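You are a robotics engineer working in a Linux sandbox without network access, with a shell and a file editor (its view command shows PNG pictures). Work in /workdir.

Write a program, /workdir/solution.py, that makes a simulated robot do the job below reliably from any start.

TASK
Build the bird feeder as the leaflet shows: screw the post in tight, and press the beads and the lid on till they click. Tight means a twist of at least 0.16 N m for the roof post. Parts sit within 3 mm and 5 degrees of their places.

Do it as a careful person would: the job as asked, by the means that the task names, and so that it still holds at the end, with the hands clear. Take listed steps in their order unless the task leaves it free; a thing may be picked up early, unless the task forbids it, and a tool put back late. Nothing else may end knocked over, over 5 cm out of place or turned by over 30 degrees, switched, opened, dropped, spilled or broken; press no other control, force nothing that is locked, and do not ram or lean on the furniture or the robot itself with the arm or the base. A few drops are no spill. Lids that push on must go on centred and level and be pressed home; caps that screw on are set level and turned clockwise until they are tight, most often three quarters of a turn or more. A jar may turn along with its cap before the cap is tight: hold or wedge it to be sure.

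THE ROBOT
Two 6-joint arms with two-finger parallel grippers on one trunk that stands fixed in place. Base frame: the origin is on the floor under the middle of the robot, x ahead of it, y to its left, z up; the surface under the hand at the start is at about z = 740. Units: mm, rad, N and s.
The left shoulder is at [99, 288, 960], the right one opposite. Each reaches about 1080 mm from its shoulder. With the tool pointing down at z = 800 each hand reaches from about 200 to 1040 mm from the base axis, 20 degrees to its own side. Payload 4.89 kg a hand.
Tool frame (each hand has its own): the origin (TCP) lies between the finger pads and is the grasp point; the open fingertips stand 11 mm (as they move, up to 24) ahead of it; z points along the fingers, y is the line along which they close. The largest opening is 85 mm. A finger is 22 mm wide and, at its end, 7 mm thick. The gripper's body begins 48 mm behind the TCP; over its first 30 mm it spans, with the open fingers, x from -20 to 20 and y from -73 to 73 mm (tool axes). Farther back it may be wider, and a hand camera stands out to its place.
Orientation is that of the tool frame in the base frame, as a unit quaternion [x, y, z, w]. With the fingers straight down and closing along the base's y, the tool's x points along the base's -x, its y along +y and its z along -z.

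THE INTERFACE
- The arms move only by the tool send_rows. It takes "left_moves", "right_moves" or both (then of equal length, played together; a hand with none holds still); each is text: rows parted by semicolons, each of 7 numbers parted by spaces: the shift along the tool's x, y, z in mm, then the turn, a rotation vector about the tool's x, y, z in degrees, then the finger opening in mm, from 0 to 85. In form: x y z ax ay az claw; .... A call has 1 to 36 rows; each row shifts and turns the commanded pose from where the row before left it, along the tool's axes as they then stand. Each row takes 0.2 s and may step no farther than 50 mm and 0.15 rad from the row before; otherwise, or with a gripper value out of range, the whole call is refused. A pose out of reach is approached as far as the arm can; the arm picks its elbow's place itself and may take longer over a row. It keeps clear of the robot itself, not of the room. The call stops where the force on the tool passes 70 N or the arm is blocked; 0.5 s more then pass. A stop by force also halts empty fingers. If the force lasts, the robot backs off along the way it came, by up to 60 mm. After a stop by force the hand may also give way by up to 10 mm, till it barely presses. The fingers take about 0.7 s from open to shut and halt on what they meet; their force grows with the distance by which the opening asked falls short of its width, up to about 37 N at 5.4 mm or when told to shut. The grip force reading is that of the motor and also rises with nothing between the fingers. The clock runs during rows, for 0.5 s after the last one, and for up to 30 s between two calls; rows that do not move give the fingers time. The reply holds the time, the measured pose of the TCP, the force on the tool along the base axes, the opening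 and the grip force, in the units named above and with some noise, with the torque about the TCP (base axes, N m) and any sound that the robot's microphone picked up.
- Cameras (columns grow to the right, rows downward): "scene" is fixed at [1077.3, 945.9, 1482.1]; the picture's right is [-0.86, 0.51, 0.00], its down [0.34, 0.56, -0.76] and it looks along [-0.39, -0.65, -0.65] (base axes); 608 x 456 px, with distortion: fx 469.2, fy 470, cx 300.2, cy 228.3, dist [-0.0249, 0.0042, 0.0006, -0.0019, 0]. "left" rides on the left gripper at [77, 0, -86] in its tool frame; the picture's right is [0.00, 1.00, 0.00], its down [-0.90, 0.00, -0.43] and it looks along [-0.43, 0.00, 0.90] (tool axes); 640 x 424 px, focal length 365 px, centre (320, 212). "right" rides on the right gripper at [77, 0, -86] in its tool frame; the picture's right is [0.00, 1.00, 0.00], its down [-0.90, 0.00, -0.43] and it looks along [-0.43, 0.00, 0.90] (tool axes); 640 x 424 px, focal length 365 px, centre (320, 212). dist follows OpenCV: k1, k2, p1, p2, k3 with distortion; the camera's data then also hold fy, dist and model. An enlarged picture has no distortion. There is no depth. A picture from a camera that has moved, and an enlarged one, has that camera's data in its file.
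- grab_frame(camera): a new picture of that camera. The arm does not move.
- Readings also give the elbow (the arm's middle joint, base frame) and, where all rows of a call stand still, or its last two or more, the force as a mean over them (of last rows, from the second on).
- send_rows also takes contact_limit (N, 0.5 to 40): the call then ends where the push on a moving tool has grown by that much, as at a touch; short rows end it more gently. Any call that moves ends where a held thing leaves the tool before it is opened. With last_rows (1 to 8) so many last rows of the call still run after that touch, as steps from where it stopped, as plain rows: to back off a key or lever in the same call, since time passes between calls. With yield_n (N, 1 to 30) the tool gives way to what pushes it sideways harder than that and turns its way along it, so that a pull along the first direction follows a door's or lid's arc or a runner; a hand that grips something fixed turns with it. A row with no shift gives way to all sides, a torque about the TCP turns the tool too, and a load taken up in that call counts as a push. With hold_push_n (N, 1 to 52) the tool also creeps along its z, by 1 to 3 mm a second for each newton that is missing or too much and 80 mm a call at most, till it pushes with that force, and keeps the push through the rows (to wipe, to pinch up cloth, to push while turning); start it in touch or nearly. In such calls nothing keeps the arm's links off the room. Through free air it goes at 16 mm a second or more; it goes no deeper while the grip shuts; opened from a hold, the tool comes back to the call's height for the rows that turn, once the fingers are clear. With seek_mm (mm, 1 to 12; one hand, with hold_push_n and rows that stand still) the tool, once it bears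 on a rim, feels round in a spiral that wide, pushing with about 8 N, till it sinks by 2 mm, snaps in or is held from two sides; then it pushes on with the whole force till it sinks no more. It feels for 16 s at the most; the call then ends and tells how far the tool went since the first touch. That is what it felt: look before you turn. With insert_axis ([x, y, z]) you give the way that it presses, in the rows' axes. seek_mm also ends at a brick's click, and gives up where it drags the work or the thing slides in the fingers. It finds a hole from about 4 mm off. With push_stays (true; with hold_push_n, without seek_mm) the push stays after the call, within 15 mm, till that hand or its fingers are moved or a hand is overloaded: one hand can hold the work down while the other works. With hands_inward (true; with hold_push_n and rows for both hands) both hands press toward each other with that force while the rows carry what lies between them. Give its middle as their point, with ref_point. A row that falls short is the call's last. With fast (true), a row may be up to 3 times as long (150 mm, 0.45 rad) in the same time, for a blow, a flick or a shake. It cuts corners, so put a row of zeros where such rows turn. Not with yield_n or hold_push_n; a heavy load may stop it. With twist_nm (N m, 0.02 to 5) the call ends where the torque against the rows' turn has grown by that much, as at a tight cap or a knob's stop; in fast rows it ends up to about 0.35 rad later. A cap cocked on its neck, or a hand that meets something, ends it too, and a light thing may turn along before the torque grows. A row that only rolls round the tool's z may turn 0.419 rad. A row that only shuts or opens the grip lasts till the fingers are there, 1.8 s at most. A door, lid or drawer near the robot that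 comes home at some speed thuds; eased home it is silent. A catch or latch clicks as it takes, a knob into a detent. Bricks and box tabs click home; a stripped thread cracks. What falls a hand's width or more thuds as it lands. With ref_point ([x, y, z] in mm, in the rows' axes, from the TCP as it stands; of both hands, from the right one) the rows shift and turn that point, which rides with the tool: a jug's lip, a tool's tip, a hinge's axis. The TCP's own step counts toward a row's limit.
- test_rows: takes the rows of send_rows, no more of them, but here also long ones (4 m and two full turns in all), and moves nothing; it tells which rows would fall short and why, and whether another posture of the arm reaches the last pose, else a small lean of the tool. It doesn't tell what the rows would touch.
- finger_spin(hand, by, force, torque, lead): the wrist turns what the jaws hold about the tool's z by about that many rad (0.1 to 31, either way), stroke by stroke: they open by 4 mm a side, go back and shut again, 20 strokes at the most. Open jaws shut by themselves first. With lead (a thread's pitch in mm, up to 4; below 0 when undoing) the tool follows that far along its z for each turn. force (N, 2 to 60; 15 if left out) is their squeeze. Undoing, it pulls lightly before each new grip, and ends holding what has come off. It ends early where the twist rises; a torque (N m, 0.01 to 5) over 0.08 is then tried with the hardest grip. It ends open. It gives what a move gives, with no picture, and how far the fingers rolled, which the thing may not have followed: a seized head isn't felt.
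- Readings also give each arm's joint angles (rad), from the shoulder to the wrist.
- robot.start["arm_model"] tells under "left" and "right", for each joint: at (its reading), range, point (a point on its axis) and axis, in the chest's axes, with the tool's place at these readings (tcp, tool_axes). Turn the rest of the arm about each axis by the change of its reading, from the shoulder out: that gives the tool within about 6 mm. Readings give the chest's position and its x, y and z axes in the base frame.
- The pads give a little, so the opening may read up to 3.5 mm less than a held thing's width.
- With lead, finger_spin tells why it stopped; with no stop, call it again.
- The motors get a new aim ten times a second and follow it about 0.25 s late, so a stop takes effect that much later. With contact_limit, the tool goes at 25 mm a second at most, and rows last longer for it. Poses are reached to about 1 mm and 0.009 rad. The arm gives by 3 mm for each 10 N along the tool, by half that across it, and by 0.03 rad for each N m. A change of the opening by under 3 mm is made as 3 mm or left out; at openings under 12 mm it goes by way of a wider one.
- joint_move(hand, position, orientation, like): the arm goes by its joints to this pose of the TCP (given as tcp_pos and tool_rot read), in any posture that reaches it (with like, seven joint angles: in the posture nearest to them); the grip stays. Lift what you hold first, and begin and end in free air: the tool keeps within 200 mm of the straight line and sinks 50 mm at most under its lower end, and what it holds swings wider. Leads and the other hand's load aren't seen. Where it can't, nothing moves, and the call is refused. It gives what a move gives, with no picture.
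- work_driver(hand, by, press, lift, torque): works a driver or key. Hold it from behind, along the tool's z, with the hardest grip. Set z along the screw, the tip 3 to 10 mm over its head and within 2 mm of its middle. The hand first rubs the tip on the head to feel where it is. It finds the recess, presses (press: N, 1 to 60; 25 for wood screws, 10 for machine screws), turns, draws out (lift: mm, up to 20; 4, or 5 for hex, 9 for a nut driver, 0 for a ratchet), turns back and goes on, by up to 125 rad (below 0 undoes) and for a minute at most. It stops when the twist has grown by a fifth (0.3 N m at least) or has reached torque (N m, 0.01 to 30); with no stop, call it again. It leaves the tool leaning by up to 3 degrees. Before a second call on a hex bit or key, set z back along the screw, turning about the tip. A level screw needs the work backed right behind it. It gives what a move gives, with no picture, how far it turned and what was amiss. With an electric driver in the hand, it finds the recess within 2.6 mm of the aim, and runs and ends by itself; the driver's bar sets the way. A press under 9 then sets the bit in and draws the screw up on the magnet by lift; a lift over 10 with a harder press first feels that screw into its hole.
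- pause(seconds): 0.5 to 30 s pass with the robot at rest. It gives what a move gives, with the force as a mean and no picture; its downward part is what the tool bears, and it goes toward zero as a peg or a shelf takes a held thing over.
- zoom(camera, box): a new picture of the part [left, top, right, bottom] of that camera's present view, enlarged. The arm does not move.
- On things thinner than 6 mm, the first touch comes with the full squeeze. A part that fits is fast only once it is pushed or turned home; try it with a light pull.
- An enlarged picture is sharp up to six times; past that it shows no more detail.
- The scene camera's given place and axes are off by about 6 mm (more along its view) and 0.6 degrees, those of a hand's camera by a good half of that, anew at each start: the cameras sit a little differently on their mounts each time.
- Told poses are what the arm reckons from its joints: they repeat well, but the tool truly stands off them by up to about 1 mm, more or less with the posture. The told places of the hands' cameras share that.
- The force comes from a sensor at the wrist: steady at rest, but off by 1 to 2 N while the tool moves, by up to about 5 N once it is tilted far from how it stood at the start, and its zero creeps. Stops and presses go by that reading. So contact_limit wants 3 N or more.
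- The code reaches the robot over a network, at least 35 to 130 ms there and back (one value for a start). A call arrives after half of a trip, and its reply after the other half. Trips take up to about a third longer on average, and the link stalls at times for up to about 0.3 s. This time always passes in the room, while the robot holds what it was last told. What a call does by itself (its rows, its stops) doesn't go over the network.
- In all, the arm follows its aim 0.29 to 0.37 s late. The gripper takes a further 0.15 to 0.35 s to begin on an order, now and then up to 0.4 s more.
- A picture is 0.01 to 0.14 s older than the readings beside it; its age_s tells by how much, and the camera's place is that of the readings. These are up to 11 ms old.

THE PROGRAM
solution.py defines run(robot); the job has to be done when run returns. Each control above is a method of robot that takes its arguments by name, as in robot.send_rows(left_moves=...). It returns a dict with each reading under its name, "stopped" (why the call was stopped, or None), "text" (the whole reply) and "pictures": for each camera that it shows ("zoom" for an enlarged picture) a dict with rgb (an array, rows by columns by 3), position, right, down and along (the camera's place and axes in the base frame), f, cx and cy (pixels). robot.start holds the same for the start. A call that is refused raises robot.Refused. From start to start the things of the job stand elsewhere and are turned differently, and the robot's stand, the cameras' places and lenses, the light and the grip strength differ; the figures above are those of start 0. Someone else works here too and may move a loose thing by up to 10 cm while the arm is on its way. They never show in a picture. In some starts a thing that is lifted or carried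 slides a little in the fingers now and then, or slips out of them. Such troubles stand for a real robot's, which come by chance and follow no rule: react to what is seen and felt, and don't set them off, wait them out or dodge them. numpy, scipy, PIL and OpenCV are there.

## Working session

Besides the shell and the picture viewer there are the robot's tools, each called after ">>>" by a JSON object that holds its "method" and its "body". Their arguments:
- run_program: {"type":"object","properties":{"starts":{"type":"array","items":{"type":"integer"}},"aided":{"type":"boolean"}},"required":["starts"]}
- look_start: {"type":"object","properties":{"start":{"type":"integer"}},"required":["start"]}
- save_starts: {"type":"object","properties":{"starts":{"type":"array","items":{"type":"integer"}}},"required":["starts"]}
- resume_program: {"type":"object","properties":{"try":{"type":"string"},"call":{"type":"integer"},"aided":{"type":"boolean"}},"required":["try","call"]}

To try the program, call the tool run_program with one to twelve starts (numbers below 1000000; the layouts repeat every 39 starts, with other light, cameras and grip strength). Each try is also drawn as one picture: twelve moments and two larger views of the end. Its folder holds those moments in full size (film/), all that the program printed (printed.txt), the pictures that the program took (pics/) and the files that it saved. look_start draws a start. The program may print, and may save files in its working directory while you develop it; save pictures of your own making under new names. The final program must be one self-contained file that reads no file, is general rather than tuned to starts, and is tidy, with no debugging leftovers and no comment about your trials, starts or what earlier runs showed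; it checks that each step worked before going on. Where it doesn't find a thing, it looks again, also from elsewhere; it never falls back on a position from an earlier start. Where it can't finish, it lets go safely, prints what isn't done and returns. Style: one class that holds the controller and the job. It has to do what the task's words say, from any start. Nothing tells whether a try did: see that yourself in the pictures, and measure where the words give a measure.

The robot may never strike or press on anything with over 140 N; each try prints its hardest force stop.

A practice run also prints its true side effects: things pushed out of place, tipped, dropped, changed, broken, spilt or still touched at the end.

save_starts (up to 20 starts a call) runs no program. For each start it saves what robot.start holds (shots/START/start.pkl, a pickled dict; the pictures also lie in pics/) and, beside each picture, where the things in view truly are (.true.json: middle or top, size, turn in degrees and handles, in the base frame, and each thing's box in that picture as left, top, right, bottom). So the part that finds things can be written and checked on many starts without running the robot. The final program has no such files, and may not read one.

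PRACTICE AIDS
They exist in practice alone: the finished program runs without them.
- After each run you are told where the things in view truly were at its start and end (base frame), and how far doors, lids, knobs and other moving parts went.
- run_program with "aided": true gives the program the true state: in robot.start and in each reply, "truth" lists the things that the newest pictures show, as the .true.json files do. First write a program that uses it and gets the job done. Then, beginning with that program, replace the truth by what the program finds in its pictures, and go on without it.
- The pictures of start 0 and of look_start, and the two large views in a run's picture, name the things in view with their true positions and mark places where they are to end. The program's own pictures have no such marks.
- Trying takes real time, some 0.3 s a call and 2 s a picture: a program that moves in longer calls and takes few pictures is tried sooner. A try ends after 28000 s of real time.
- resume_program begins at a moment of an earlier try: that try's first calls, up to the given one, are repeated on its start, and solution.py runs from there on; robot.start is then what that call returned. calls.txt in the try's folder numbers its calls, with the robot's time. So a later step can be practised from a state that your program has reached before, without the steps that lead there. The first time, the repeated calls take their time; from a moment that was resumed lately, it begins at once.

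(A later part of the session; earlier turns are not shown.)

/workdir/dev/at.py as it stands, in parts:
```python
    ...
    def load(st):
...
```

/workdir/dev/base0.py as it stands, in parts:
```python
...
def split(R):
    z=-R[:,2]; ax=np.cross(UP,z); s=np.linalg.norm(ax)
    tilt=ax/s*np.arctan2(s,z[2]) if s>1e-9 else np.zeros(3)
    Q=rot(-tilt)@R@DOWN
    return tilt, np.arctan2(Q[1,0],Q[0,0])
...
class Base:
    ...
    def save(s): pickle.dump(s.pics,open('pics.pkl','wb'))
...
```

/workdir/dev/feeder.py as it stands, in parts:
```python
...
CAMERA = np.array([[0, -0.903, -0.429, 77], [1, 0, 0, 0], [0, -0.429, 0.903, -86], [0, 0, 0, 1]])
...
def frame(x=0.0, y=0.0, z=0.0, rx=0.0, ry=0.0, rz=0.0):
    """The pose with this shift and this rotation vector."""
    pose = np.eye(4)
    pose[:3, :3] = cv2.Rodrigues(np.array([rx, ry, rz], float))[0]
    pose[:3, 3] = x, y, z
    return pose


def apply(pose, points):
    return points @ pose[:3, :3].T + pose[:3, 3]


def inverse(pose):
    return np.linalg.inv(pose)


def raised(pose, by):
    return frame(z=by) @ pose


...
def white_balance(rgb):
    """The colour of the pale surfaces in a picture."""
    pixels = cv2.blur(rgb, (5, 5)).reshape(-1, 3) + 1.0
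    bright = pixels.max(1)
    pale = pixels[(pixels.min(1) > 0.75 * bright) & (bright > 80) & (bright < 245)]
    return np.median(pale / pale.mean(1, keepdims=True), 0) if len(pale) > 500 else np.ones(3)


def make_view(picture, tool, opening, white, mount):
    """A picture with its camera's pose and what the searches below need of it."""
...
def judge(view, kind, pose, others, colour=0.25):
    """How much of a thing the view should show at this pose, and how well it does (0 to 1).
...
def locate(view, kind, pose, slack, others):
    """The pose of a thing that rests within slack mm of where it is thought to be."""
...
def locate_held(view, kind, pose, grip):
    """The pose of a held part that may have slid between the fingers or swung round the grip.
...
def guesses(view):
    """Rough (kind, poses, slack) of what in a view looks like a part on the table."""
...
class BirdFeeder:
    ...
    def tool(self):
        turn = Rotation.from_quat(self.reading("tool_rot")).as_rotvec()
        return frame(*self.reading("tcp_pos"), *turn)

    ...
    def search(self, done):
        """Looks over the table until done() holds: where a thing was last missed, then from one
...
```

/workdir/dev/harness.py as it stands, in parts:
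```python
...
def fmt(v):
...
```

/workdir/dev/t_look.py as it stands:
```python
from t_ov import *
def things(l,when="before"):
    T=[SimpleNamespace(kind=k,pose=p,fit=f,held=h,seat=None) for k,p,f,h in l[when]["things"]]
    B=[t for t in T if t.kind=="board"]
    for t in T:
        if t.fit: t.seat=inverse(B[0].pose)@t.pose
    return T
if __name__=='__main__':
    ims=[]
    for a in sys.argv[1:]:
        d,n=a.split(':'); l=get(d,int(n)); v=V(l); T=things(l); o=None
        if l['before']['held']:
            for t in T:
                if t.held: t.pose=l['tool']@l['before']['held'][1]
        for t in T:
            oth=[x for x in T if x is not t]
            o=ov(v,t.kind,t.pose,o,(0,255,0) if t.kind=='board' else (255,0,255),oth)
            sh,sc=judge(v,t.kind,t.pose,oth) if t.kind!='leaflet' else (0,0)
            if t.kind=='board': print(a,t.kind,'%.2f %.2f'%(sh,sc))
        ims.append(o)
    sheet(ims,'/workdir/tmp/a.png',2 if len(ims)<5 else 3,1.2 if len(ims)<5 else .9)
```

```bash
cd /workdir && cat > dev/t_seq.py <<'E'
import glob,json,sys,os
for d in sorted(glob.glob(f'/workdir/runs/{sys.argv[1]}_*')):
    calls=[l.split() for l in open(d+'/calls.txt') if l.strip()]
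    pics=[f for f in sorted(glob.glob(d+'/pics/*.json')) if not os.path.basename(f).startswith('000')]
    out=''; i=0; gap=0
    for c in calls:
        if c[3] in('grab_frame','zoom'):
            j=json.load(open(pics[i])); i+=1
            z=j['position'][2]
            tag='Z' if c[3]=='zoom' else 'W' if z>1130 else 'g'
            out+=(str(gap) if gap>1 else '')+tag+(f'({c[0]})' if tag=='W' and int(c[0])>40 else ''); gap=0
        else: gap+=1
    print(d[-7:],len(pics),i,out)
E
python3 dev/t_seq.py 044
```

```text
start27 100 100 2W2WggWgggggggg2ggggggg5gg5g2W(59)g5gg138gg5Zg5gg5Zg5gg4Zg4gg5Zg4gg5Zg4gg5Zg8gg5gg6gg5gg8gg5gg5gg5gg5gg5Zg4g2g4g5Zg5g2g7g4Zg6g2g7g5Zg7g2g4ggg2g4gg7g2g5gg7g2g
start28 104 104 2WWWWWgWWggggggg6gg4gg5gg5gg5gg56gg5Zg7gggZ2ggggggg4Zg6g2g6Zg7gg5Zg7gg4Zg4gg5Zg4gg5Zg7gg5gg7gg5gg7gg5gg7gg5gg4gg5Zg5g2g4g5Zg6g2g6g5Zg7g2g4g5Zg7g2g5g6gg9g2g
start29 91 91 2WWWWWWWWWggWggggggg5gg7gg5gg51gg5Zg6gg5Zg4gg4Zg4gg5Zg7gg5Zg4gg5Zg4gg4gg4gg5gg6gg5gg4gg5gg5gg4Zg4g2g4g5Zg4g2g4g5Zg8g2g5g5Zg4g2g7g5gg8g2g
start30 86 86 2WWWWgWWWggggggg5gg54gg5Zg4gg6Zg6gg4Zg4gg4Zg4gg5Zg7gg5Zg4gg4gg7gg5gg5gg5gg8gg5gg7gg4Zg4g2g5g4Zg5g2g7g5Zg4g2g7g5Zg7g2g7g6W(348)gg6gg8g2g
start31 90 90 2WWWWWWggggggZZZg5gg7gg5gg56gg5Zg5gg5Zg4gg4Zg5gg4Zg4gg5Zg5gggg5Zg4gg5gg4gg5gg4gg5gg4gg6gg5gg4Zg7g2g5g4Zg4g2g6g4Zg4g2g4g5Zg4g2g4g6gg7g2g
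start32 87 87 2WWWWWWWggggggg4gg61gg5Zg8gg5Zg7gg4Zg4gg5Zg4gg5Zg5gg5Zg4gggg4gg4ggggg5gg7gg4gg6gg5gg5gg4Zg8g2g5g4Zg4g2g7g5Zg5g2g6g5Zg5g2g7g6gg7g2g
start33 108 108 2WWWWgWggggggg4gg62gg5Zg7gg6Zg7gg4Zg4gg5W(152)ZZZggZZZg4Zg8gg5Zg4gZZZg5Zg5gg5gg7ggggg5gg5gg5gg7gg5gg4gZZZg5W(303)ZZZg4Zg4g2g4g4Zg4g2g5ZZZg5Zg4g2g7g5Zg7g2g7g5gg7g2g
start34 85 85 2WWWgWWggggggg5gg4gg4gg59gg4Zg4gg5Zg5gg4Zg7gg5Zg7gg5Zg5gg5Zg5gg4gg4gg5gg4gg5gg6gg5gg4gg4Zg4g2g4g4Zg4g2g7g4Zg5g2g4g5Zg4g2g4g5gg5g2g
start35 103 103 2WWWWWWWWWggggggg5gg4gW(47)g4gg60gg5Zg6gg5Zg4gg4Zg4gg5W(167)ZZZg5Zg6gZZZg5Zg6gZZZg4Zg5gg5gg4gg6gg4gg4gg6gg5gg7gZZZg4Zg7g2g4g5Zg8g2g6g5Zg4g2g4g6Zg5g2g6g5gg8g2g
start36 100 100 2WWgWWggggggg4gg56gg5Zg7gg5Zg7gg4Zg7gg5Zg5gg5Zg6gg6Zg5gg5gg5gg5gg7gg4gg7gg5gg7gW(252)ZZ2ZW(261)ZZ2ZW(270)W(272)ZZZZZZg4gg5gg4Zg6g2g7g5Zg6g2g4g5Zg4g2g7g5Zg4g2g4g5gg9g2g
start37 93 93 2WWWWWW2W2Wggggggg5gg2gg4gg5gg6gg4gg58gg5Zg6gg6Zg7gg4Zg7gg5Zg4gg5Zg4gg5Zg4gg5gg6gg5gg7gg5gg4gg5gg4gg5Zg6g2g4g5Zg6g2g7g4Zg4g2g4g5Zg4g2g6g6gg5g2g
start38 105 105 2WWWgWWWggggggg5gg4gg6W(50)ZZZg5gg4gZZZg4gg56gg5Zg5gg5Zg5gZZZgZZZg4Zg5gg5Zg4gg5Zg5gg5Zg6gg4gg4gg5gg4gg5gg4gg5gg7gg5Zg5g2g7g4Zg5g2g4g5Zg7g2g4g5Zg8g2g4g5gg8g2g
```

```bash
cd /workdir && cat > dev/t_mont.py <<'E'
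import glob,sys,os
from PIL import Image, ImageDraw
def pics(s):
    d=f'/workdir/runs/044_start{s}'
    calls=[int(l.split()[0]) for l in open(d+'/calls.txt') if 'grab_frame' in l or 'zoom' in l]
    P=[f for f in sorted(glob.glob(d+'/pics/*.png')) if not os.path.basename(f).startswith('000')]
    return list(zip(calls,P))
out=sys.argv[1]; rows=[]
for a in sys.argv[2:]:
    s,c,n=map(int,a.split(':')); L=pics(s); i=next(k for k,(cc,_) in enumerate(L) if cc>=c)
    rows.append((s,L[i:i+n]))
W,H=256,170; cols=6
n=sum((len(r)+cols-1)//cols for _,r in rows)
M=Image.new('RGB',(cols*W,n*H)); y=0
for s,r in rows:
    for k,(c,f) in enumerate(r):
        t=Image.open(f).convert('RGB').resize((W,H),Image.LANCZOS); ImageDraw.Draw(t).text((3,3),f'{s} #{c}',fill=(255,0,0))
        M.paste(t,(k%cols*W,(y+k//cols)*H))
    y+=(len(r)+cols-1)//cols
M.save(out)
E
python3 dev/t_mont.py tmp/m044a.png 33:143:6 33:294:6 35:38:6 35:158:6 36:240:12 38:36:6
python3 - <<'E'
import sys; sys.argv=['x','/tmp/x.png','27:1:1']
exec(open('/workdir/dev/t_mont.py').read())
for s in (27,28,30,31,32,33,38): print(s,[c for c,_ in pics(s)])
E
```

```text
27 [3, 6, 8, 10, 12, 14, 16, 18, 20, 22, 24, 26, 28, 31, 33, 35, 37, 39, 41, 43, 49, 50, 56, 59, 61, 67, 68, 207, 209, 215, 216, 222, 224, 230, 231, 237, 239, 244, 245, 250, 252, 258, 259, 264, 266, 272, 273, 278, 280, 286, 287, 296, 298, 304, 305, 312, 314, 320, 321, 330, 332, 338, 339, 345, 347, 353, 354, 360, 362, 368, 369, 374, 377, 382, 388, 389, 395, 398, 406, 411, 412, 419, 422, 430, 436, 437, 445, 448, 453, 455, 457, 460, 465, 466, 474, 477, 483, 484, 492, 495]
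28 [3, 5, 7, 9, 11, 13, 15, 17, 19, 21, 23, 25, 27, 29, 31, 38, 39, 44, 46, 52, 53, 59, 61, 67, 68, 125, 127, 133, 134, 142, 144, 146, 148, 151, 153, 155, 157, 159, 161, 163, 168, 169, 176, 179, 186, 187, 195, 197, 203, 204, 212, 214, 219, 220, 225, 227, 233, 234, 239, 241, 247, 248, 256, 258, 264, 265, 273, 275, 281, 282, 290, 292, 298, 299, 307, 309, 315, 316, 321, 323, 329, 330, 336, 339, 344, 350, 351, 358, 361, 368, 374, 375, 383, 386, 391, 397, 398, 406, 409, 415, 422, 423, 433, 436]
30 [3, 5, 7, 9, 11, 13, 15, 17, 19, 21, 23, 25, 27, 29, 31, 37, 38, 93, 95, 101, 102, 107, 109, 116, 117, 124, 126, 131, 132, 137, 139, 144, 145, 150, 152, 158, 159, 167, 169, 175, 176, 181, 183, 188, 189, 197, 199, 205, 206, 212, 214, 220, 221, 230, 232, 238, 239, 247, 249, 254, 255, 260, 263, 269, 274, 275, 281, 284, 292, 298, 299, 304, 307, 315, 321, 322, 330, 333, 341, 348, 350, 352, 359, 360, 369, 372]
31 [3, 5, 7, 9, 11, 13, 15, 17, 19, 21, 23, 25, 27, 29, 31, 33, 39, 40, 48, 50, 56, 57, 114, 116, 122, 123, 129, 131, 137, 138, 143, 145, 150, 151, 157, 159, 164, 165, 170, 172, 178, 179, 185, 187, 189, 191, 197, 198, 203, 205, 211, 212, 217, 219, 225, 226, 231, 233, 239, 240, 245, 247, 254, 255, 261, 263, 268, 269, 277, 280, 286, 291, 292, 297, 300, 307, 312, 313, 318, 321, 326, 332, 333, 338, 341, 346, 353, 354, 362, 365]
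32 [3, 5, 7, 9, 11, 13, 15, 17, 19, 21, 23, 25, 27, 29, 34, 35, 97, 99, 105, 106, 115, 117, 123, 124, 132, 134, 139, 140, 145, 147, 153, 154, 159, 161, 167, 168, 174, 176, 182, 183, 188, 190, 192, 194, 199, 200, 205, 207, 209, 211, 213, 219, 220, 228, 230, 235, 236, 243, 245, 251, 252, 258, 260, 265, 266, 275, 278, 284, 289, 290, 295, 298, 306, 312, 313, 319, 322, 329, 335, 336, 342, 345, 353, 360, 361, 369, 372]
33 [3, 5, 7, 9, 11, 13, 15, 17, 19, 21, 23, 25, 27, 32, 33, 96, 98, 104, 105, 113, 115, 122, 123, 131, 133, 138, 139, 144, 146, 152, 154, 156, 158, 160, 162, 164, 166, 168, 170, 175, 176, 185, 187, 193, 194, 199, 201, 203, 205, 207, 213, 214, 220, 222, 228, 229, 237, 239, 241, 243, 245, 251, 252, 258, 260, 266, 267, 275, 277, 283, 284, 289, 291, 293, 295, 297, 303, 305, 307, 309, 311, 316, 317, 322, 325, 330, 335, 336, 341, 344, 350, 352, 354, 356, 362, 363, 368, 371, 379, 385, 386, 394, 397, 405, 411, 412, 420, 423]
38 [3, 5, 7, 9, 11, 13, 15, 17, 19, 21, 23, 25, 27, 29, 35, 36, 41, 43, 50, 52, 54, 56, 58, 64, 65, 70, 72, 74, 76, 78, 83, 84, 141, 143, 149, 150, 156, 158, 164, 165, 171, 173, 175, 177, 179, 181, 183, 185, 187, 192, 193, 199, 201, 207, 208, 213, 215, 221, 222, 228, 230, 236, 237, 244, 246, 251, 252, 257, 259, 265, 266, 271, 273, 279, 280, 285, 287, 293, 294, 302, 304, 310, 311, 317, 320, 328, 333, 334, 340, 343, 348, 354, 355, 363, 366, 371, 377, 378, 387, 390, 395, 401, 402, 411, 414]
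```

View /workdir/tmp/m044a.png

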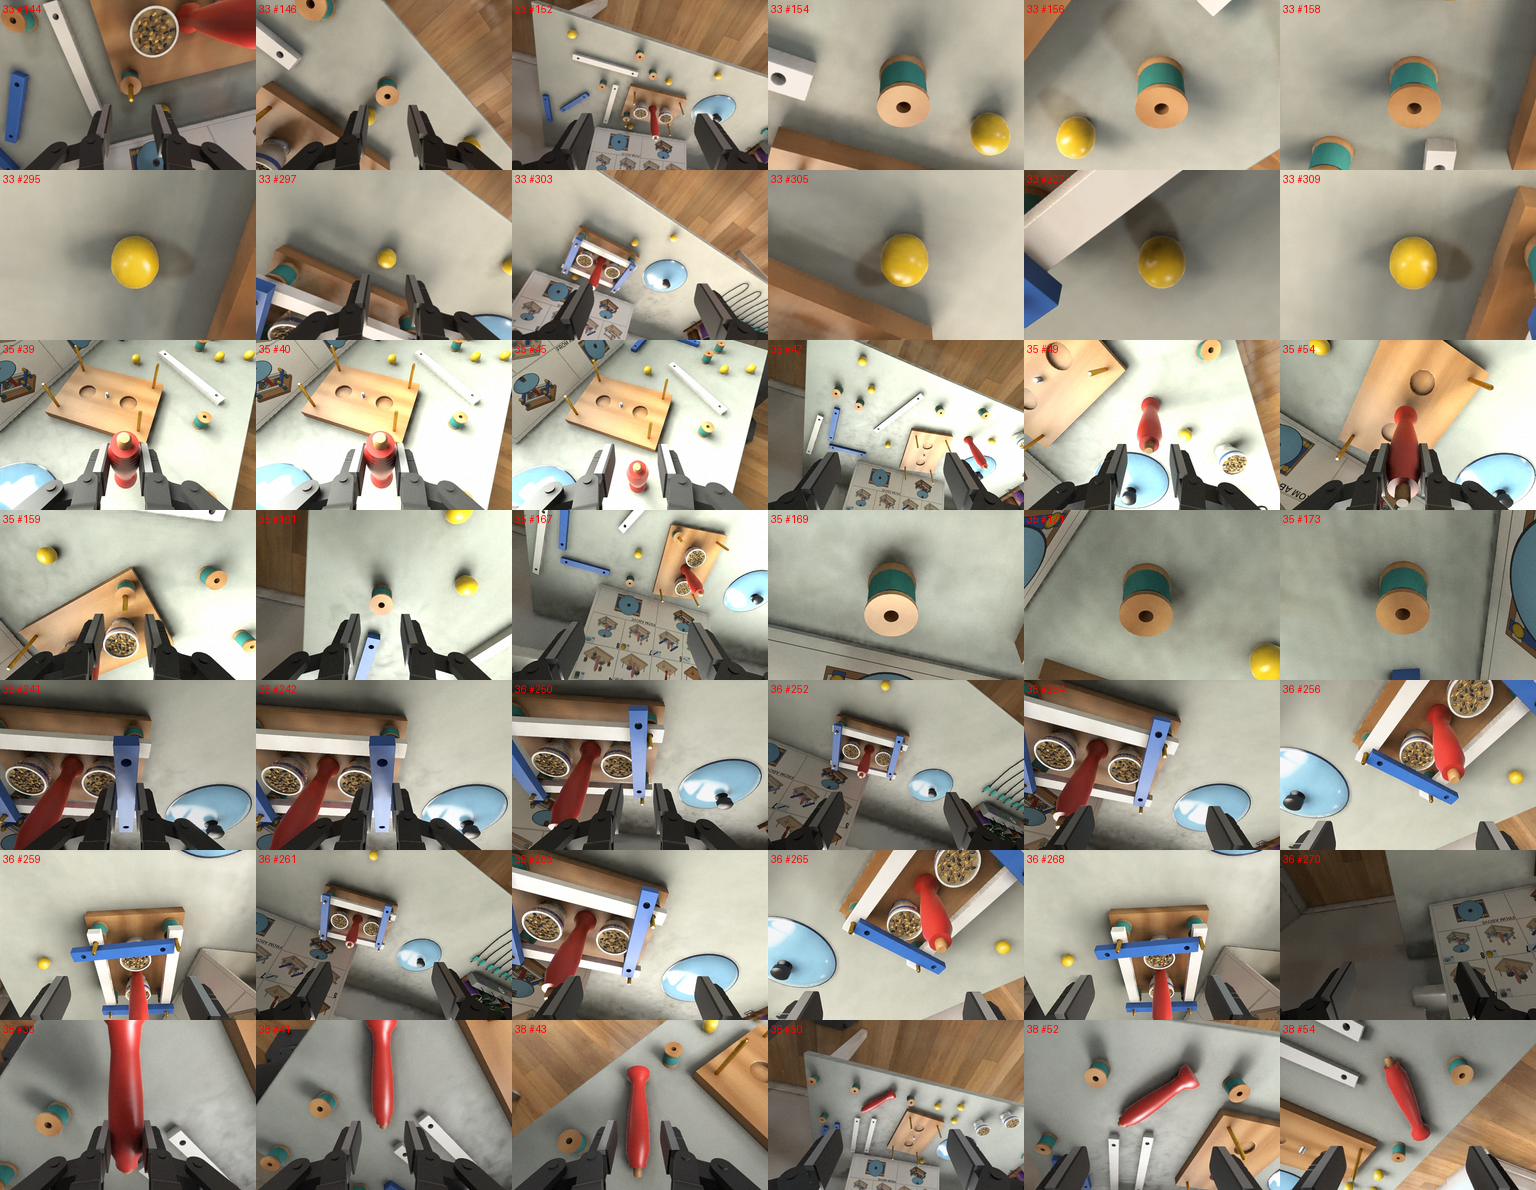

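```bash
cd /workdir && grep -n "" runs/044_start36/calls.txt | sed -n '232,300p' | cut -d: -f2 | tr '\n' ';'; echo; python3 - <<'E'
import sys; sys.argv=['x','/tmp/x.png','27:1:1']
exec(open('/workdir/dev/t_mont.py').read())
L=dict(pics(36))
M=Image.new('RGB',(1280,848))
for k,c in enumerate((235,241,242,250)):
    c=min(L,key=lambda x:abs(x-c)); t=Image.open(L[c]).convert('RGB').resize((640,424)); ImageDraw.Draw(t).text((3,3),str(c),fill=(255,0,0)); M.paste(t,(k%2*640,k//2*424)); print(c,L[c],open(L[c][:-3]+'json').read())
M.save('/workdir/tmp/m36.png')
E
grep -n -E '^#2(6[6-9]|7[0-9]|8[0-3]) ' -A3 runs/043_start88/log.txt | cut -c1-330 | head -90
```

```text
232 639.6 s send_rows;233 639.7 s grab_frame;234 644.6 s send_rows;235 644.7 s grab_frame;236 648.8 s send_rows;237 650.0 s send_rows;238 651.3 s send_rows;239 659.6 s send_rows;240 667.3 s send_rows;241 667.4 s grab_frame;242 667.8 s grab_frame;243 670.7 s send_rows;244 672.4 s send_rows;245 674.5 s send_rows;246 676.2 s send_rows;247 687.9 s send_rows;248 689.2 s send_rows;249 690.6 s send_rows;250 690.7 s grab_frame;251 695.2 s send_rows;252 695.2 s grab_frame;253 699.6 s send_rows;254 699.7 s zoom;255 704.8 s send_rows;256 704.8 s zoom;257 712.8 s send_rows;258 713.6 s send_rows;259 713.7 s zoom;260 743.0 s send_rows;261 743.0 s grab_frame;262 747.4 s send_rows;263 747.4 s zoom;264 752.5 s send_rows;265 752.6 s zoom;266 760.7 s send_rows;267 761.5 s send_rows;268 761.6 s zoom;269 791.8 s send_rows;270 791.9 s grab_frame;271 797.8 s send_rows;272 798.0 s grab_frame;273 804.0 s send_rows;274 804.1 s zoom;275 808.2 s send_rows;276 808.2 s zoom;277 815.4 s send_rows;278 815.5 s zoom;279 845.5 s send_rows;280 845.6 s zoom;281 850.7 s send_rows;282 850.7 s zoom;283 858.7 s send_rows;284 858.8 s zoom;285 894.2 s send_rows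;286 894.3 s grab_frame;287 898.9 s send_rows;288 900.2 s send_rows;289 901.4 s send_rows;290 904.8 s send_rows;291 904.8 s grab_frame;292 905.3 s grab_frame;293 907.8 s send_rows;294 909.3 s send_rows;295 913.4 s send_rows;296 914.7 s send_rows;297 916.1 s send_rows;298 916.2 s grab_frame;299 922.3 s send_rows;300 922.3 s grab_frame;
235 /workdir/runs/044_start36/pics/275_left.png {"position": [483.5, -146.8, 893.6], "right": [0.7914, 0.6114, 0.005], "down": [0.4958, -0.6466, 0.5798], "along": [0.3577, -0.4563, -0.8147], "f": 364.8, "cx": 320.0, "cy": 212.0, "age_s": 0.046}
241 /workdir/runs/044_start36/pics/281_left.png {"position": [682.7, 277.1, 932.2], "right": [0.4209, 0.9071, -0.004], "down": [0.7412, -0.3414, 0.5779], "along": [0.5228, -0.2462, -0.8161], "f": 364.8, "cx": 320.0, "cy": 212.0, "age_s": 0.025}
242 /workdir/runs/044_start36/pics/282_left.png {"position": [682.7, 277.1, 932.1], "right": [0.4208, 0.9071, -0.0039], "down": [0.7412, -0.3414, 0.578], "along": [0.523, -0.2461, -0.816], "f": 364.8, "cx": 320.0, "cy": 212.0, "age_s": 0.044}
250 /workdir/runs/044_start36/pics/291_left.png {"position": [679.5, 283.9, 943.0], "right": [0.4648, 0.8854, 0.0], "down": [0.6455, -0.3389, 0.6845], "along": [0.606, -0.3181, -0.729], "f": 364.8, "cx": 320.0, "cy": 212.0, "age_s": 0.031}
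```

View /workdir/tmp/m36.png

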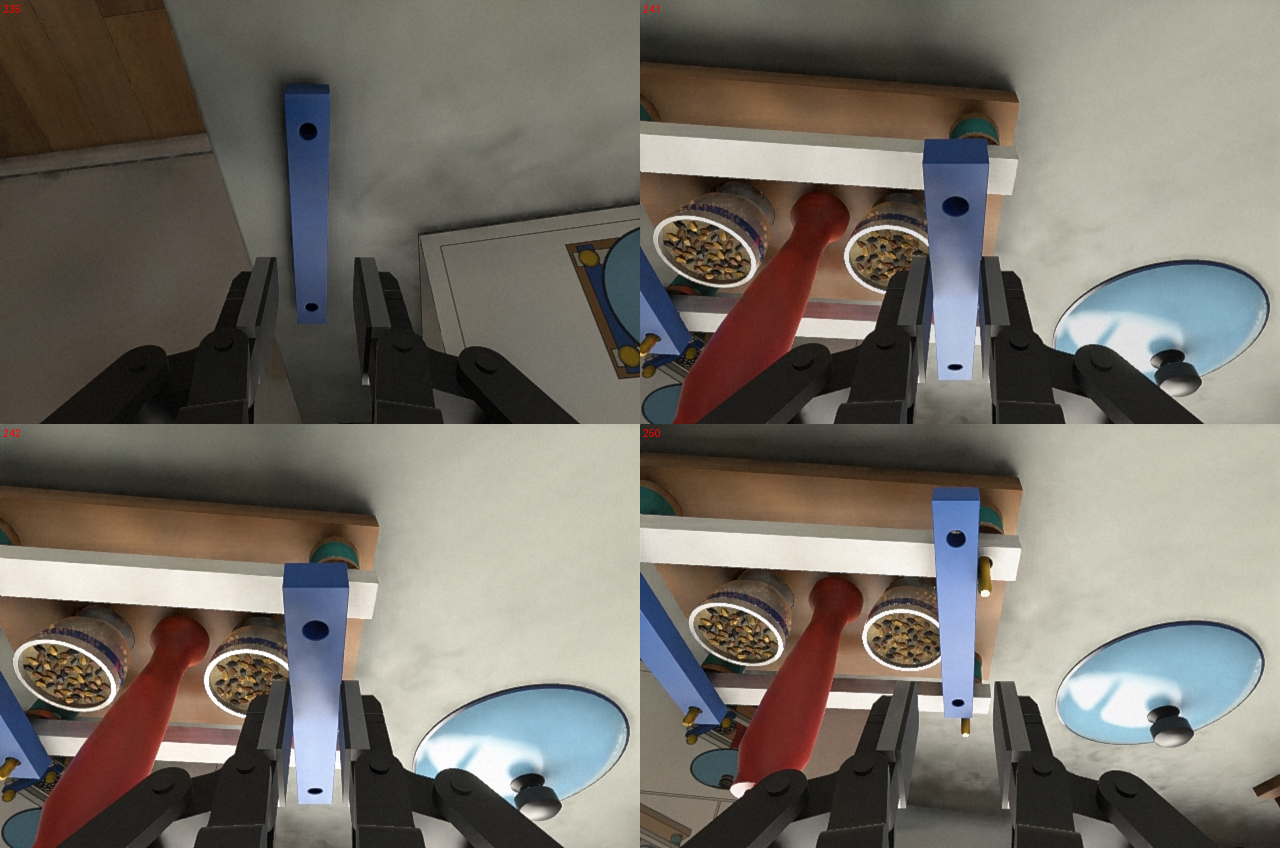

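```bash
cd /workdir && cat dev/lg.sh; cat dev/at.py; cat dev/harness.py; grep -n "in_place" runs/043_start88/log.txt | head -20
```

```text
#!/bin/bash
# usage: lg.sh run [from-pattern] : condensed log
f=/workdir/runs/$1/log.txt
awk -v p="$2" 'BEGIN{on=(p=="")} p!="" && $0~p {on=1} on' $f | grep -vE "^ *(>park|>search|<search True|>measure_hold|>in_place|>set_on|>take_aim|>plan|>fetch|#[0-9]+ (grab|zoom))" | sed -E 's/stopped in row ([0-9]+) \((left|right) hand\): /STOP\1 /; s/the force on the tool changed by as much as was asked.*/touch/; s/ \([0-9.]+s\)$//' | cut -c1-${W:-150}
"""job_at(run, n): the controller as it stood after look n of that run, with the present code"""
from t_look import *
def job_at(d,n,when='after'):
    start,calls=pickle.load(open(f'/workdir/runs/{d}/calls.pkl','rb'))
    L=extract(d); l=[l for l in L if l['n']<=n][-1]
    j=BirdFeeder(SimpleNamespace(start=start))
    for _,_,r in calls[:n]:
        if 'left_tcp_pos' in r: j.now.update(r)
    def load(st):
        j.things=[]
        for k,p,f,h in st['things']:
            t=j.add(k,p,0.5,SimpleNamespace(eye=np.zeros(3)))
            if k=='board': j.board=t
            if k=='leaflet': j.leaflet=t
            t.f=f
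            if h: j.held=t; t.in_hand=st['held'][1]
        for t in j.things:
            if t.f: t.seat=inverse(j.board.pose)@t.pose
    first=([x for x in L if x['by']=='calibrate'] or [[x for x,y in zip(L,L[1:]) if y['mount'].any()][0]])[0]
    load(first['before']); j.held=None
    j.worktop=np.vstack([apply(t.pose,pieces(t.kind)[0])[:,:2] for t in j.things if t.kind not in ('post','lid','leaflet')])
    load(l[when]); j.hand=l['hand']; j.main=first['hand']; j.calibrated={j.main}; j.mount[j.hand]=l['mount']
    return j
import pickle, time, traceback, functools, os
import numpy as np
def fmt(v):
    if isinstance(v,np.ndarray) and v.shape==(4,4):
        t=np.degrees(np.arccos(np.clip(v[2,2],-1,1)))
        return '<%.1f %.1f %.1f y%.1f t%.1f>'%(*v[:3,3],np.degrees(np.arctan2(v[1,1],v[0,1]))-90,t)
    if isinstance(v,np.ndarray): return str(v.round(2).tolist()) if v.size<12 else 'arr'
    if hasattr(v,'kind'): return v.kind+fmt(v.pose)
    if isinstance(v,(list,tuple)): return '['+','.join(fmt(x) for x in v)+']' if len(v)<4 else '[%d]'%len(v)
    if isinstance(v,(float,np.floating)): return '%.2f'%v
    if hasattr(v,'camera'): return 'view'
    if callable(v): return 'f'
    return str(v)
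class Rec:
    def __init__(s,robot,log):
        s.r=robot; s.start=robot.start; s.Refused=robot.Refused; s.calls=[]; s.log=log
    def __getattr__(s,n):
        def f(**kw):
            r=getattr(s.r,n)(**kw); s.calls.append((n,kw,r))
            if 'time' in r and n=='send_rows':
                h='left' if 'left_moves' in kw else 'right'
                ex=[l for l in r['text'].split('\n') if not l.startswith(('left_','right_','chest','time')) and 'joints allow' not in l]
                s.log('#%d %s t%.0f n%d %s p%s F%s T%s o%.1f %s'%(len(s.calls),h[0],r['time'],kw[h+'_moves'].count(';')+1,{k:v for k,v in kw.items() if 'moves' not in k} or '',r[h+'_tcp_pos'],r[h+'_ft_force'],r[h+'_torque'][2],r[h+'_opening'],' | '.join(ex)[:400]))
            else: s.log('#%d %s'%(len(s.calls),n))
            return r
        return f
class Replay:
    class Refused(Exception): pass
        s.start,s.calls=pickle.load(open(path,'rb')); s.i=0
        p=path.replace('calls.pkl','resumed.pkl'); s.state=pickle.load(open(p,'rb')) if os.path.exists(p) else None
    def __getattr__(s,n):
        def f(**kw):
            if s.i>=len(s.calls): raise SystemExit('end of record')
            m,k,r=s.calls[s.i]; s.i+=1
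            if m!=n or set(k)!=set(kw): raise SystemExit('diverged at %d: %s %s'%(s.i,m,n))
            return r
        return f
TRACED='clear_round pull_board helpful_pull can_seat tip_over nudge examine find_fallen get_bearings search overlook calibrate do_step mount_part fetch plan rearrange set_down set_on take_aim measure_hold screw_in press_home in_place put_away make_way lose_held add forget park'.split()
def instrument(G,robot,logname='log.txt',save=True):
    f=open(logname,'w'); depth=[0]
    def log(*a): print(' '*depth[0]+' '.join(map(str,a)),file=f,flush=True)
    C=G['BirdFeeder']; rec=Rec(robot,log)
    class D(C): pass
    def wrap(n):
        m=getattr(C,n)
        def g(self,*a,**k):
            log('>'+n,*[fmt(x) for x in a]); depth[0]+=1; t=time.process_time()
            before=self.held.in_hand.copy() if n=='measure_hold' else None
            try: r=m(self,*a,**k)
            finally: depth[0]-=1
            ex=''
            if n=='measure_hold':
                d=self.held.in_hand; ex='%s d%s rot%s'%(self.held.kind,(d[:3,3]-before[:3,3]).round(2).tolist(),np.degrees(G['turn_of'](d@np.linalg.inv(before))).round(1).tolist())
            if n=='calibrate': ex=fmt(self.mount[self.hand]*[1,1,1,57.3,57.3,57.3,100])+fmt(a[0])
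            if n=='examine' and r:
                p=a[2] if len(a)>2 and a[2] else self.things[-1]; ex='#%d %s %s t%.0f'%(len(rec.calls),p.kind,G['middle_of'](p.kind,p.pose).round().astype(int).tolist(),np.degrees(np.arccos(min(p.pose[2,2],1))))
            if n in('take_aim','in_place'): ex=fmt(self.board)
            if n=='get_bearings': ex='\n'.join([' ']+['   T '+fmt(t)+' %.2f'%t.blur for t in self.things])
            if n not in('add','forget','park','overlook'): log('<'+n,fmt(r),ex or '#%d'%len(rec.calls),'(%.1fs)'%(time.process_time()-t))
            return r
        setattr(D,n,g)
    for n in TRACED:
        if hasattr(C,n): wrap(n)
    L=[]
    def state(s): return dict(things=[(t.kind,t.pose.copy(),t.seat is not None,t is s.held) for t in s.things],held=s.held and (s.held.kind,s.held.in_hand.copy()))
    def view_of(s,p):
        import sys
        if L: L[-1]['after']=state(s)
        fr=sys._getframe(1)
        while fr.f_code.co_name in('look','look_closely'): fr=fr.f_back
        by=fr.f_code.co_name
        L.append(dict(n=len(rec.calls),picture=p,tool=s.tool,opening=s.reading('opening'),white=s.white[s.hand],mount=s.mount[s.hand].copy(),hand=s.hand,by=by,before=state(s)))
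        return C.view_of(s,p)
    D.view_of=view_of
    st=robot.state if isinstance(robot,Replay) else None
    if not isinstance(robot,Replay) and robot.start['time']>0:
        st=pickle.load(open('/workdir/tmp/resume.pkl','rb')); pickle.dump(st,open('resumed.pkl','wb'))
    if st:
        import types
        rec.start=dict(robot.start,pictures={h:dict(rgb=np.zeros((9,9,3),np.uint8)) for h in('left','right')})
    job=D(rec); job.log=log
    if st: job.__dict__.update(st); job.get_bearings=lambda:None
    if os.path.exists('/workdir/dev/hook.py'): exec(open('/workdir/dev/hook.py').read(),dict(G,job=job,D=D,C=C,log=log,robot=rec))
    def go():
        try: job.build()
        except Exception:
            import sys; log(traceback.format_exc()); sys.tracebacklimit=0; raise
        finally:
            log('END cpu %.0f'%time.process_time())
            if save:
                pickle.dump((robot.start,rec.calls),open('calls.pkl','wb'))
                L[-1]['after']=state(job)
                pickle.dump([{k:v for k,v in l.items() if k!='picture'} for l in L],open('states.pkl','wb'))
    return job,go
208:  >in_place post<654.4 177.2 758.0 y-10.4 t0.0>
210:  <in_place True board<655.8 177.6 740.0 y49.4 t0.0> (1.4s)
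244:  >in_place cup<685.6 213.2 751.0 y-100.5 t0.0>
246:  <in_place True board<655.6 177.8 740.0 y49.4 t0.0> (1.5s)
280:  >in_place cup<625.4 142.1 751.0 y19.4 t0.0>
282:  <in_place True board<655.4 177.5 740.0 y49.4 t0.0> (1.2s)
314:  >in_place spool<558.2 149.1 758.0 y-10.5 t0.0>
316:  <in_place True board<655.6 178.0 740.0 y49.5 t0.0> (1.5s)
349:  >in_place spool<642.0 76.8 758.0 y-55.4 t0.0>
351:  <in_place True board<655.0 177.4 740.0 y49.6 t0.0> (1.5s)
425:  >in_place spool<752.8 206.2 758.0 y-25.5 t0.0>
427:  <in_place True board<655.8 177.5 740.0 y49.4 t0.0> (1.3s)
458:  >in_place spool<669.2 278.0 758.0 y-70.5 t0.0>
460:  <in_place True board<656.0 177.5 740.0 y49.6 t0.0> (1.0s)
494:  >in_place long rail<697.6 141.8 786.0 y49.5 t0.0>
496:  <in_place True board<656.0 177.6 740.0 y49.5 t0.0> (1.0s)
528:  >in_place long rail<614.2 213.6 786.0 y49.5 t0.0>
530:  <in_place True board<656.0 177.9 740.0 y49.5 t0.0> (1.0s)
575:  >in_place short rail<600.1 113.2 798.0 y-40.5 t0.0>
577:  <in_place True board<655.3 177.5 740.0 y49.4 t0.0> (1.2s)
```

```bash
cd /workdir && awk '/#26[0-9] /{f=1} f{print} /#284 /{exit}' runs/043_start88/log.txt | cut -c1-360 | head -90
```

```text
   #260 l t750 n4  p[582.9, 127.1, 851.4] F[-0.1, -1.2, -0.6] T0.01 o18.0 
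   #261 l t751 n4  p[583.8, 127.2, 851.2] F[0.2, -0.4, 0.0] T-0.02 o18.0 
   #262 l t753 n4  p[583.8, 127.2, 851.3] F[-0.2, -0.6, 0.1] T0.0 o18.0 
   #263 l t757 n24 {'contact_limit': 4} p[583.2, 127.1, 826.5] F[0.1, -0.6, 1.0] T0.0 o18.0 stopped in row 19 (left hand): the force on the tool changed by as much as was asked; the commanded pose now lies on the row's line, as far along as the tool got
  <set_on <-85.0 0.0 58.0 y-90.0 t0.0> #263 (2.0s)
  #264 l t758 n1  p[583.2, 127.1, 826.5] F[-0.2, -1.0, 0.1] T0.01 o27.9 
  #265 l t760 n4  p[583.4, 128.4, 881.4] F[0.1, -0.6, -0.8] T-0.02 o27.9 
  >in_place short rail<600.1 113.2 798.0 y-40.5 t0.0>
   #266 grab_frame
  <in_place True board<655.3 177.5 740.0 y49.4 t0.0> (1.2s)
 <mount_part True #266 (4.2s)
 >search f
 <search True #266 (0.0s)
 >search f
 <search True #266 (0.0s)
 >mount_part short rail<561.0 -147.4 740.0 y-221.7 t0.0>
  >fetch left short rail<561.0 -147.4 740.0 y-221.7 t0.0> f [35]
   >plan left short rail<561.0 -147.4 740.0 y-221.7 t0.0> [<710.6 242.1 798.0 y-220.6 t0.0>] [35]
   <plan [<561.0 -147.4 740.0 y-41.7 t0.0>,<-21.7 0.0 28.2 y0.0 t170.0>] #266 (0.1s)
   >park
   #267 l t765 n13  p[543.8, -133.8, 823.6] F[-0.3, -0.7, 0.8] T0.0 o27.9 
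   #268 grab_frame
   #269 l t769 n12 {'contact_limit': 6} p[543.1, -132.2, 768.9] F[0.3, -0.1, 0.4] T-0.02 o27.9 
   #270 l t770 n1  p[543.0, -132.2, 768.9] F[0.5, -0.4, 0.4] T-0.03 o18.0 
   #271 l t772 n3  p[543.0, -132.3, 809.4] F[0.3, -0.9, -0.6] T-0.02 o18.0 
  <fetch True #271 (0.5s)
  >set_on short rail<559.8 -147.0 740.0 y-41.7 t0.0>
   >take_aim <85.0 -0.0 58.0 y-90.0 t0.0> 34.00
    #272 l t780 n36  p[504.0, 187.2, 912.0] F[-0.2, -0.7, -1.0] T-0.01 o18.0 
    #273 l t785 n19  p[693.1, 256.7, 861.3] F[-3.4, 1.0, 0.0] T-0.09 o18.0 
    >measure_hold
     #274 grab_frame
    <measure_hold True short rail d[2.63, 0.23, 9.24] rot[0.1, 9.4, 0.4] (0.4s)
    #275 grab_frame
   <take_aim True board<667.0 175.8 740.0 y44.9 t0.0> (2.2s)
   #276 l t788 n6  p[707.4, 255.1, 857.9] F[-2.3, 0.0, 1.2] T-0.03 o18.0 
   #277 l t791 n24 {'contact_limit': 4} p[707.1, 254.4, 851.3] F[-2.7, -1.7, -1.2] T0.02 o18.0 stopped in row 9 (left hand): the force on the tool changed by as much as was asked; the commanded pose now lies on the row's line, as far along as the tool got
   #278 l t795 n18 {'contact_limit': 10} p[707.5, 254.8, 834.0] F[-0.7, -0.8, 0.3] T0.0 o18.0 stopped in row 16 (left hand): the force on the tool changed by as much as was asked; the commanded pose now lies on the row's line, as far along as the tool got
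  <set_on <85.0 -0.0 58.0 y-90.0 t0.0> #278 (2.2s)
  #279 l t796 n1  p[708.3, 254.8, 834.1] F[-0.8, -1.3, 0.3] T0.03 o27.5 
  #280 l t798 n4  p[708.2, 255.0, 888.6] F[0.1, -0.6, -0.6] T-0.02 o27.9 
  >in_place short rail<727.1 235.8 798.0 y-45.1 t0.0>
   #281 grab_frame
  <in_place False board<678.6 172.9 740.0 y39.7 t0.0> (1.3s)
  >forget short rail<744.1 227.2 798.0 y-50.3 t0.0>
 <mount_part False #281 (4.0s)
 >put_away
 <put_away None #281 (0.0s)
 >search f
  >overlook [744.05, 227.17, 740.0] 0 480
   >park
   #282 l t802 n14  p[596.3, 269.1, 1081.8] F[0.2, -1.1, -1.0] T0.02 o85.1 
   #283 grab_frame
 <search True #283 (1.2s)
 >search f
  >find_fallen short rail
   >examine short rail [740.57, 239.65, 773.0]
    >park
    #284 l t807 n13  p[731.6, 242.2, 917.6] F[0.0, 0.5, -0.1] T0.0 o85.1 
```

```bash
cd /workdir/dev && cat > t_36.py <<'E'
import json,numpy as np
from PIL import Image
from feeder import *
from harness import fmt
def view(n,op):
    f=f'/workdir/runs/044_start36/pics/{n}_left'
    p=json.load(open(f+'.json')); p['rgb']=np.array(Image.open(f+'.png').convert('RGB'))
    told=np.eye(4); told[:3]=np.column_stack([p['right'],p['down'],p['along'],p['position']])
    w=white_balance(np.array(Image.open('/workdir/runs/044_start36/pics/000_left.png').convert('RGB')))
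    return make_view(p,told@inverse(CAMERA),op,w,np.zeros(7))
v0=view(275,28); print('hover tool',fmt(v0.tool))
for kind,poses,slack in guesses(v0):
    if kind=='short rail':
        r=max((locate(v0,kind,p,slack,[]) for p in poses),key=lambda p:judge(v0,kind,p,[])[1]); print('rail on table',fmt(r),judge(v0,kind,r,[]))
inh=inverse(raised(v0.tool,-55))@r
if inh[0,0]>0: inh=inh@frame(rz=np.pi)
inh[1,3]=0; print('in hand',inh.round(2))
v=view(281,18); print('tool',fmt(v.tool))
pose=v.tool@inh; grip=v.tool@frame(z=apply(inh,np.array([0,0,7.]))[2])
print('as taken',fmt(pose),judge(v,'short rail',pose,[]))
q=locate_held(v,'short rail',pose,grip); print('located',fmt(q),judge(v,'short rail',q,[]))
print('holes',apply(q,np.array([[55.,0,0],[-55,0,0]])).round(1))
E
python3 t_36.py; cd /workdir; grep -h "<measure_hold True .*rail" runs/04[0-3]_*/log.txt runs/03[0-9]_*/log.txt | python3 -c "
import sys,re,numpy as np
R=[]
for l in sys.stdin:
    d=eval(re.search(r' d(\[.*?\])',l)[1]); r=eval(re.search(r'rot(\[.*?\])',l)[1]); R.append(d+r)
R=np.array(R); print(len(R)); 
for r in R[(np.abs(R[:,4])>2.5)|(np.abs(R[:,0])>2.5)]: print(r)
"
```

```text
hover tool <539.3 -218.5 822.3 y-52.3 t170.0>
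rail on table <550.8 -240.7 740.0 y-232.3 t0.0> (np.float64(1.0), np.float64(0.7026584679892665))
in hand [[-9.800e-01  0.000e+00 -1.700e-01 -1.950e+01]
 [ 0.000e+00  1.000e+00  1.000e-02  0.000e+00]
 [ 1.700e-01  0.000e+00 -9.800e-01  3.115e+01]
 [ 0.000e+00  0.000e+00  0.000e+00  1.000e+00]]
tool <764.8 238.7 860.7 y-24.9 t170.2>
as taken <787.0 228.2 833.3 y-24.8 t0.2> (np.float64(0.7837837837837838), np.float64(0.23080751011298228))
located <786.4 226.6 822.0 y-25.2 t7.8> (np.float64(0.8986486486486487), np.float64(0.7498498008938734))
holes [[835.6 203.4 814.5]
 [737.1 249.9 829.5]]
304
[ 0.38  0.52  4.92 -0.    2.8  -0.1 ]
[ 0.95 -0.49  6.   -0.    5.2  -0.2 ]
[2.63 0.23 9.24 0.1  9.4  0.4 ]
[-0.1   0.36  5.87  0.    4.4  -0.  ]
[-0.74 -0.42  4.88 -0.    2.7  -0.1 ]
[ 1.23 -0.6   5.48  0.    6.1   0.1 ]
[ 2.7  -0.95  9.3   0.   10.2   0.1 ]
[-2.6  -0.01 -3.32  0.   -8.6   0.  ]
[1.38 0.8  9.32 0.   4.   0.1 ]
[ 1.21  0.12  3.08  0.    3.7  -0.  ]
```

```bash
cd /workdir && cat > dev/t_swing.py <<'E'
import glob,re,sys,numpy as np
kinds=sys.argv[1]; lim=float(sys.argv[2])
for f in sorted(glob.glob('/workdir/runs/0[2-9][0-9]_*/log.txt')):
    if int(f.split('/')[-2][:3])<int(sys.argv[3]): continue
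    L=open(f).read().split('\n')
    for i,l in enumerate(L):
        m=re.search(r'<measure_hold True (%s) d(\[.*?\]) rot(\[.*?\])'%kinds,l)
        if not m: continue
        d,r=eval(m[2]),eval(m[3])
        if abs(r[1])>lim or np.hypot(d[0],d[2])>lim+1:
            plan=[x for x in L[:i] if '<plan' in x][-1]
            hold=re.search(r',(<.*?>)\]',plan); prev=[x for x in L[:i] if re.search(r'#\d+ [lr] ',x)][-1]
            rest=[]
            for x in L[i+1:]:
                if 'contact_limit' in x or 'seek' in x: rest.append('seek' if 'seek_mm' in x else 'c'+re.search(r"limit': (\d+)",x)[1])
                if re.search('<(set_on|in_place|set_down|measure_hold)',x): rest.append(' '.join(x.split()[:2])[1:14])
                if '<mount_part' in x or '<rearrange' in x: break
            print(f.split('/')[-2][:11],m[1],d,r[1],hold and hold[1],re.search(r'F\[.*?\]',prev)[0],'|',*rest)
E
python3 dev/t_swing.py "long rail|short rail" 2.4 20; echo; python3 dev/t_swing.py "cup|spool|bead|lid|post" 3.5 35 | cut -c1-200 | tail -45
```

```text
021_start9 short rail [0.75, 0.32, 2.23] 2.9 <-21.7 0.0 28.2 y0.0 t10.0> F[0.2, 0.1, -0.1] | c4 set_on <85.0 in_place True
026_start15 short rail [-16.05, 0.17, 4.74] 2.9 <-21.7 0.0 28.2 y0.0 t170.0> F[1.0, -0.1, 0.3] | c4 c10 set_on <85.0 in_place True
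030_start0 short rail [-0.1, 0.36, 5.87] 4.4 <-21.7 0.0 28.2 y0.0 t170.0> F[0.5, 0.3, -1.6] | c4 c10 measure_hold  c4 c10 measure_hold  c4 c10 measure_hold  c4 c10 set_on None
032_start6 short rail [0.01, 0.62, 3.92] 2.0 <-21.7 0.0 28.2 y0.0 t170.0> F[-0.1, -0.3, -0.5] | c4 c10 set_on <85.0 in_place True
033_start48 short rail [-0.74, -0.42, 4.88] 2.7 <-21.7 0.0 28.2 y0.0 t170.0> F[-0.1, 0.9, -0.6] | c4 set_on <85.0 in_place True
033_start52 short rail [1.23, -0.6, 5.48] 6.1 <-21.7 0.0 28.2 y0.0 t170.0> F[0.7, -0.3, 0.0] | c4 set_on <-85.0 in_place True
035_start14 short rail [2.7, -0.95, 9.3] 10.2 <-21.7 0.0 28.2 y0.0 t170.0> F[-4.3, -1.4, 2.2] | c4 c10 seek measure_hold  c4 c10 seek measure_hold  c4 set_on <85.0 in_place True
035_start14 short rail [-2.6, -0.01, -3.32] -8.6 <-21.7 0.0 28.2 y0.0 t170.0> F[-0.2, -0.4, 1.0] | c4 c10 seek measure_hold  c4 set_on <85.0 in_place True
035_start93 short rail [1.38, 0.8, 9.32] 4.0 <-21.7 0.0 28.2 y0.0 t170.0> F[-0.5, 0.5, -0.4] | c4 c10 set_on <85.0 in_place True
038_start61 short rail [1.21, 0.12, 3.08] 3.7 <-21.7 0.0 28.2 y0.0 t170.0> F[-1.5, 0.6, 1.2] | c4 set_on <-85.0 in_place True
043_start78 short rail [0.38, 0.52, 4.92] 2.8 <-21.7 0.0 28.2 y0.0 t170.0> F[-0.2, -0.1, -1.0] | c4 set_on <85.0 in_place True
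043_start86 short rail [0.95, -0.49, 6.0] 5.2 <-21.7 0.0 28.2 y0.0 t170.0> F[-0.2, 0.8, -0.3] | c4 c10 set_on <-85.0 in_place True
043_start88 short rail [2.63, 0.23, 9.24] 9.4 <-21.7 0.0 28.2 y0.0 t170.0> F[-3.4, 1.0, 0.0] | c4 c10 set_on <85.0 in_place Fals

035_start17 post [-3.93, -1.06, 6.93] -3.9 <-13.2 0.0 106.2 y0.0 t125.0> F[-0.3, -4.0, 0.0] | c3 set_down True
036_start20 post [-2.04, -0.99, 9.3] -4.2 <-11.5 0.0 108.5 y0.0 t135.0> F[-1.2, 0.6, 0.2] | c3 set_down True
036_start23 post [-0.63, 0.15, 7.69] -3.3 <-13.2 0.0 106.2 y0.0 t125.0> F[-0.9, -1.8, 2.4] | c3 set_down True
036_start25 lid [-4.43, 0.43, 5.61] -1.1 <-1.8 0.0 50.0 y0.0 t170.0> F[0.9, 0.3, -1.4] | c4 c10 set_on <-0.0 in_place True c24
038_start59 post [-1.12, 0.46, 9.29] -0.0 <-11.5 0.0 108.5 y0.0 t135.0> F[-1.2, 0.3, -0.2] | c3 set_down True
038_start59 lid [-2.55, 0.24, 6.36] -0.6 <-0.0 0.0 48.4 y0.0 t180.0> F[0.5, -0.6, -0.9] | c4 c10 set_on <0.0 in_place True c24
038_start61 post [-23.69, -1.47, 0.32] -15.1 <-11.5 0.0 108.5 y0.0 t135.0> F[-0.4, -1.7, 0.0] | c3 set_down True
042_start62 post [-0.72, -0.94, 9.72] -2.1 <-13.2 0.0 106.2 y0.0 t125.0> F[0.1, -3.1, -3.1] | c3 set_down True
042_start62 cup [-3.96, 0.21, -3.36] -7.0 <1.7 0.0 31.7 y0.0 t135.0> F[-0.3, -2.1, -0.9] | c3 set_down True
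042_start62 spool [-0.53, 0.06, 5.06] 7.8 <-12.0 0.0 28.2 y0.0 t140.0> F[1.8, -0.6, -2.6] | c3 set_down True
042_start62 bead [-4.56, 0.19, 5.29] 0.0 <-15.5 0.0 11.0 y0.0 t90.0> F[0.8, -0.4, -0.2] | c3 set_down True
043_start79 lid [1.24, -0.21, 7.96] -0.5 <-1.8 0.0 50.0 y0.0 t170.0> F[0.2, 0.4, -0.4] | c4 set_on <0.0 in_place True c24
043_start83 cup [-11.48, -0.34, 4.66] -12.7 <-5.7 0.0 51.8 y0.0 t152.0> F[0.9, -1.0, -0.1] | c4 set_on <46.5 in_place True
043_start91 post [-1.26, -0.21, 8.05] -3.3 <-13.2 0.0 106.2 y0.0 t125.0> F[-2.4, 2.8, 1.5] | c3 set_down True
```

```bash
cd /workdir && python3 dev/t_mont.py tmp/m044b.png 27:49:6 27:445:6 28:142:6 28:157:6 31:23:6 31:185:6 32:188:12
```

```text
(no output)
```

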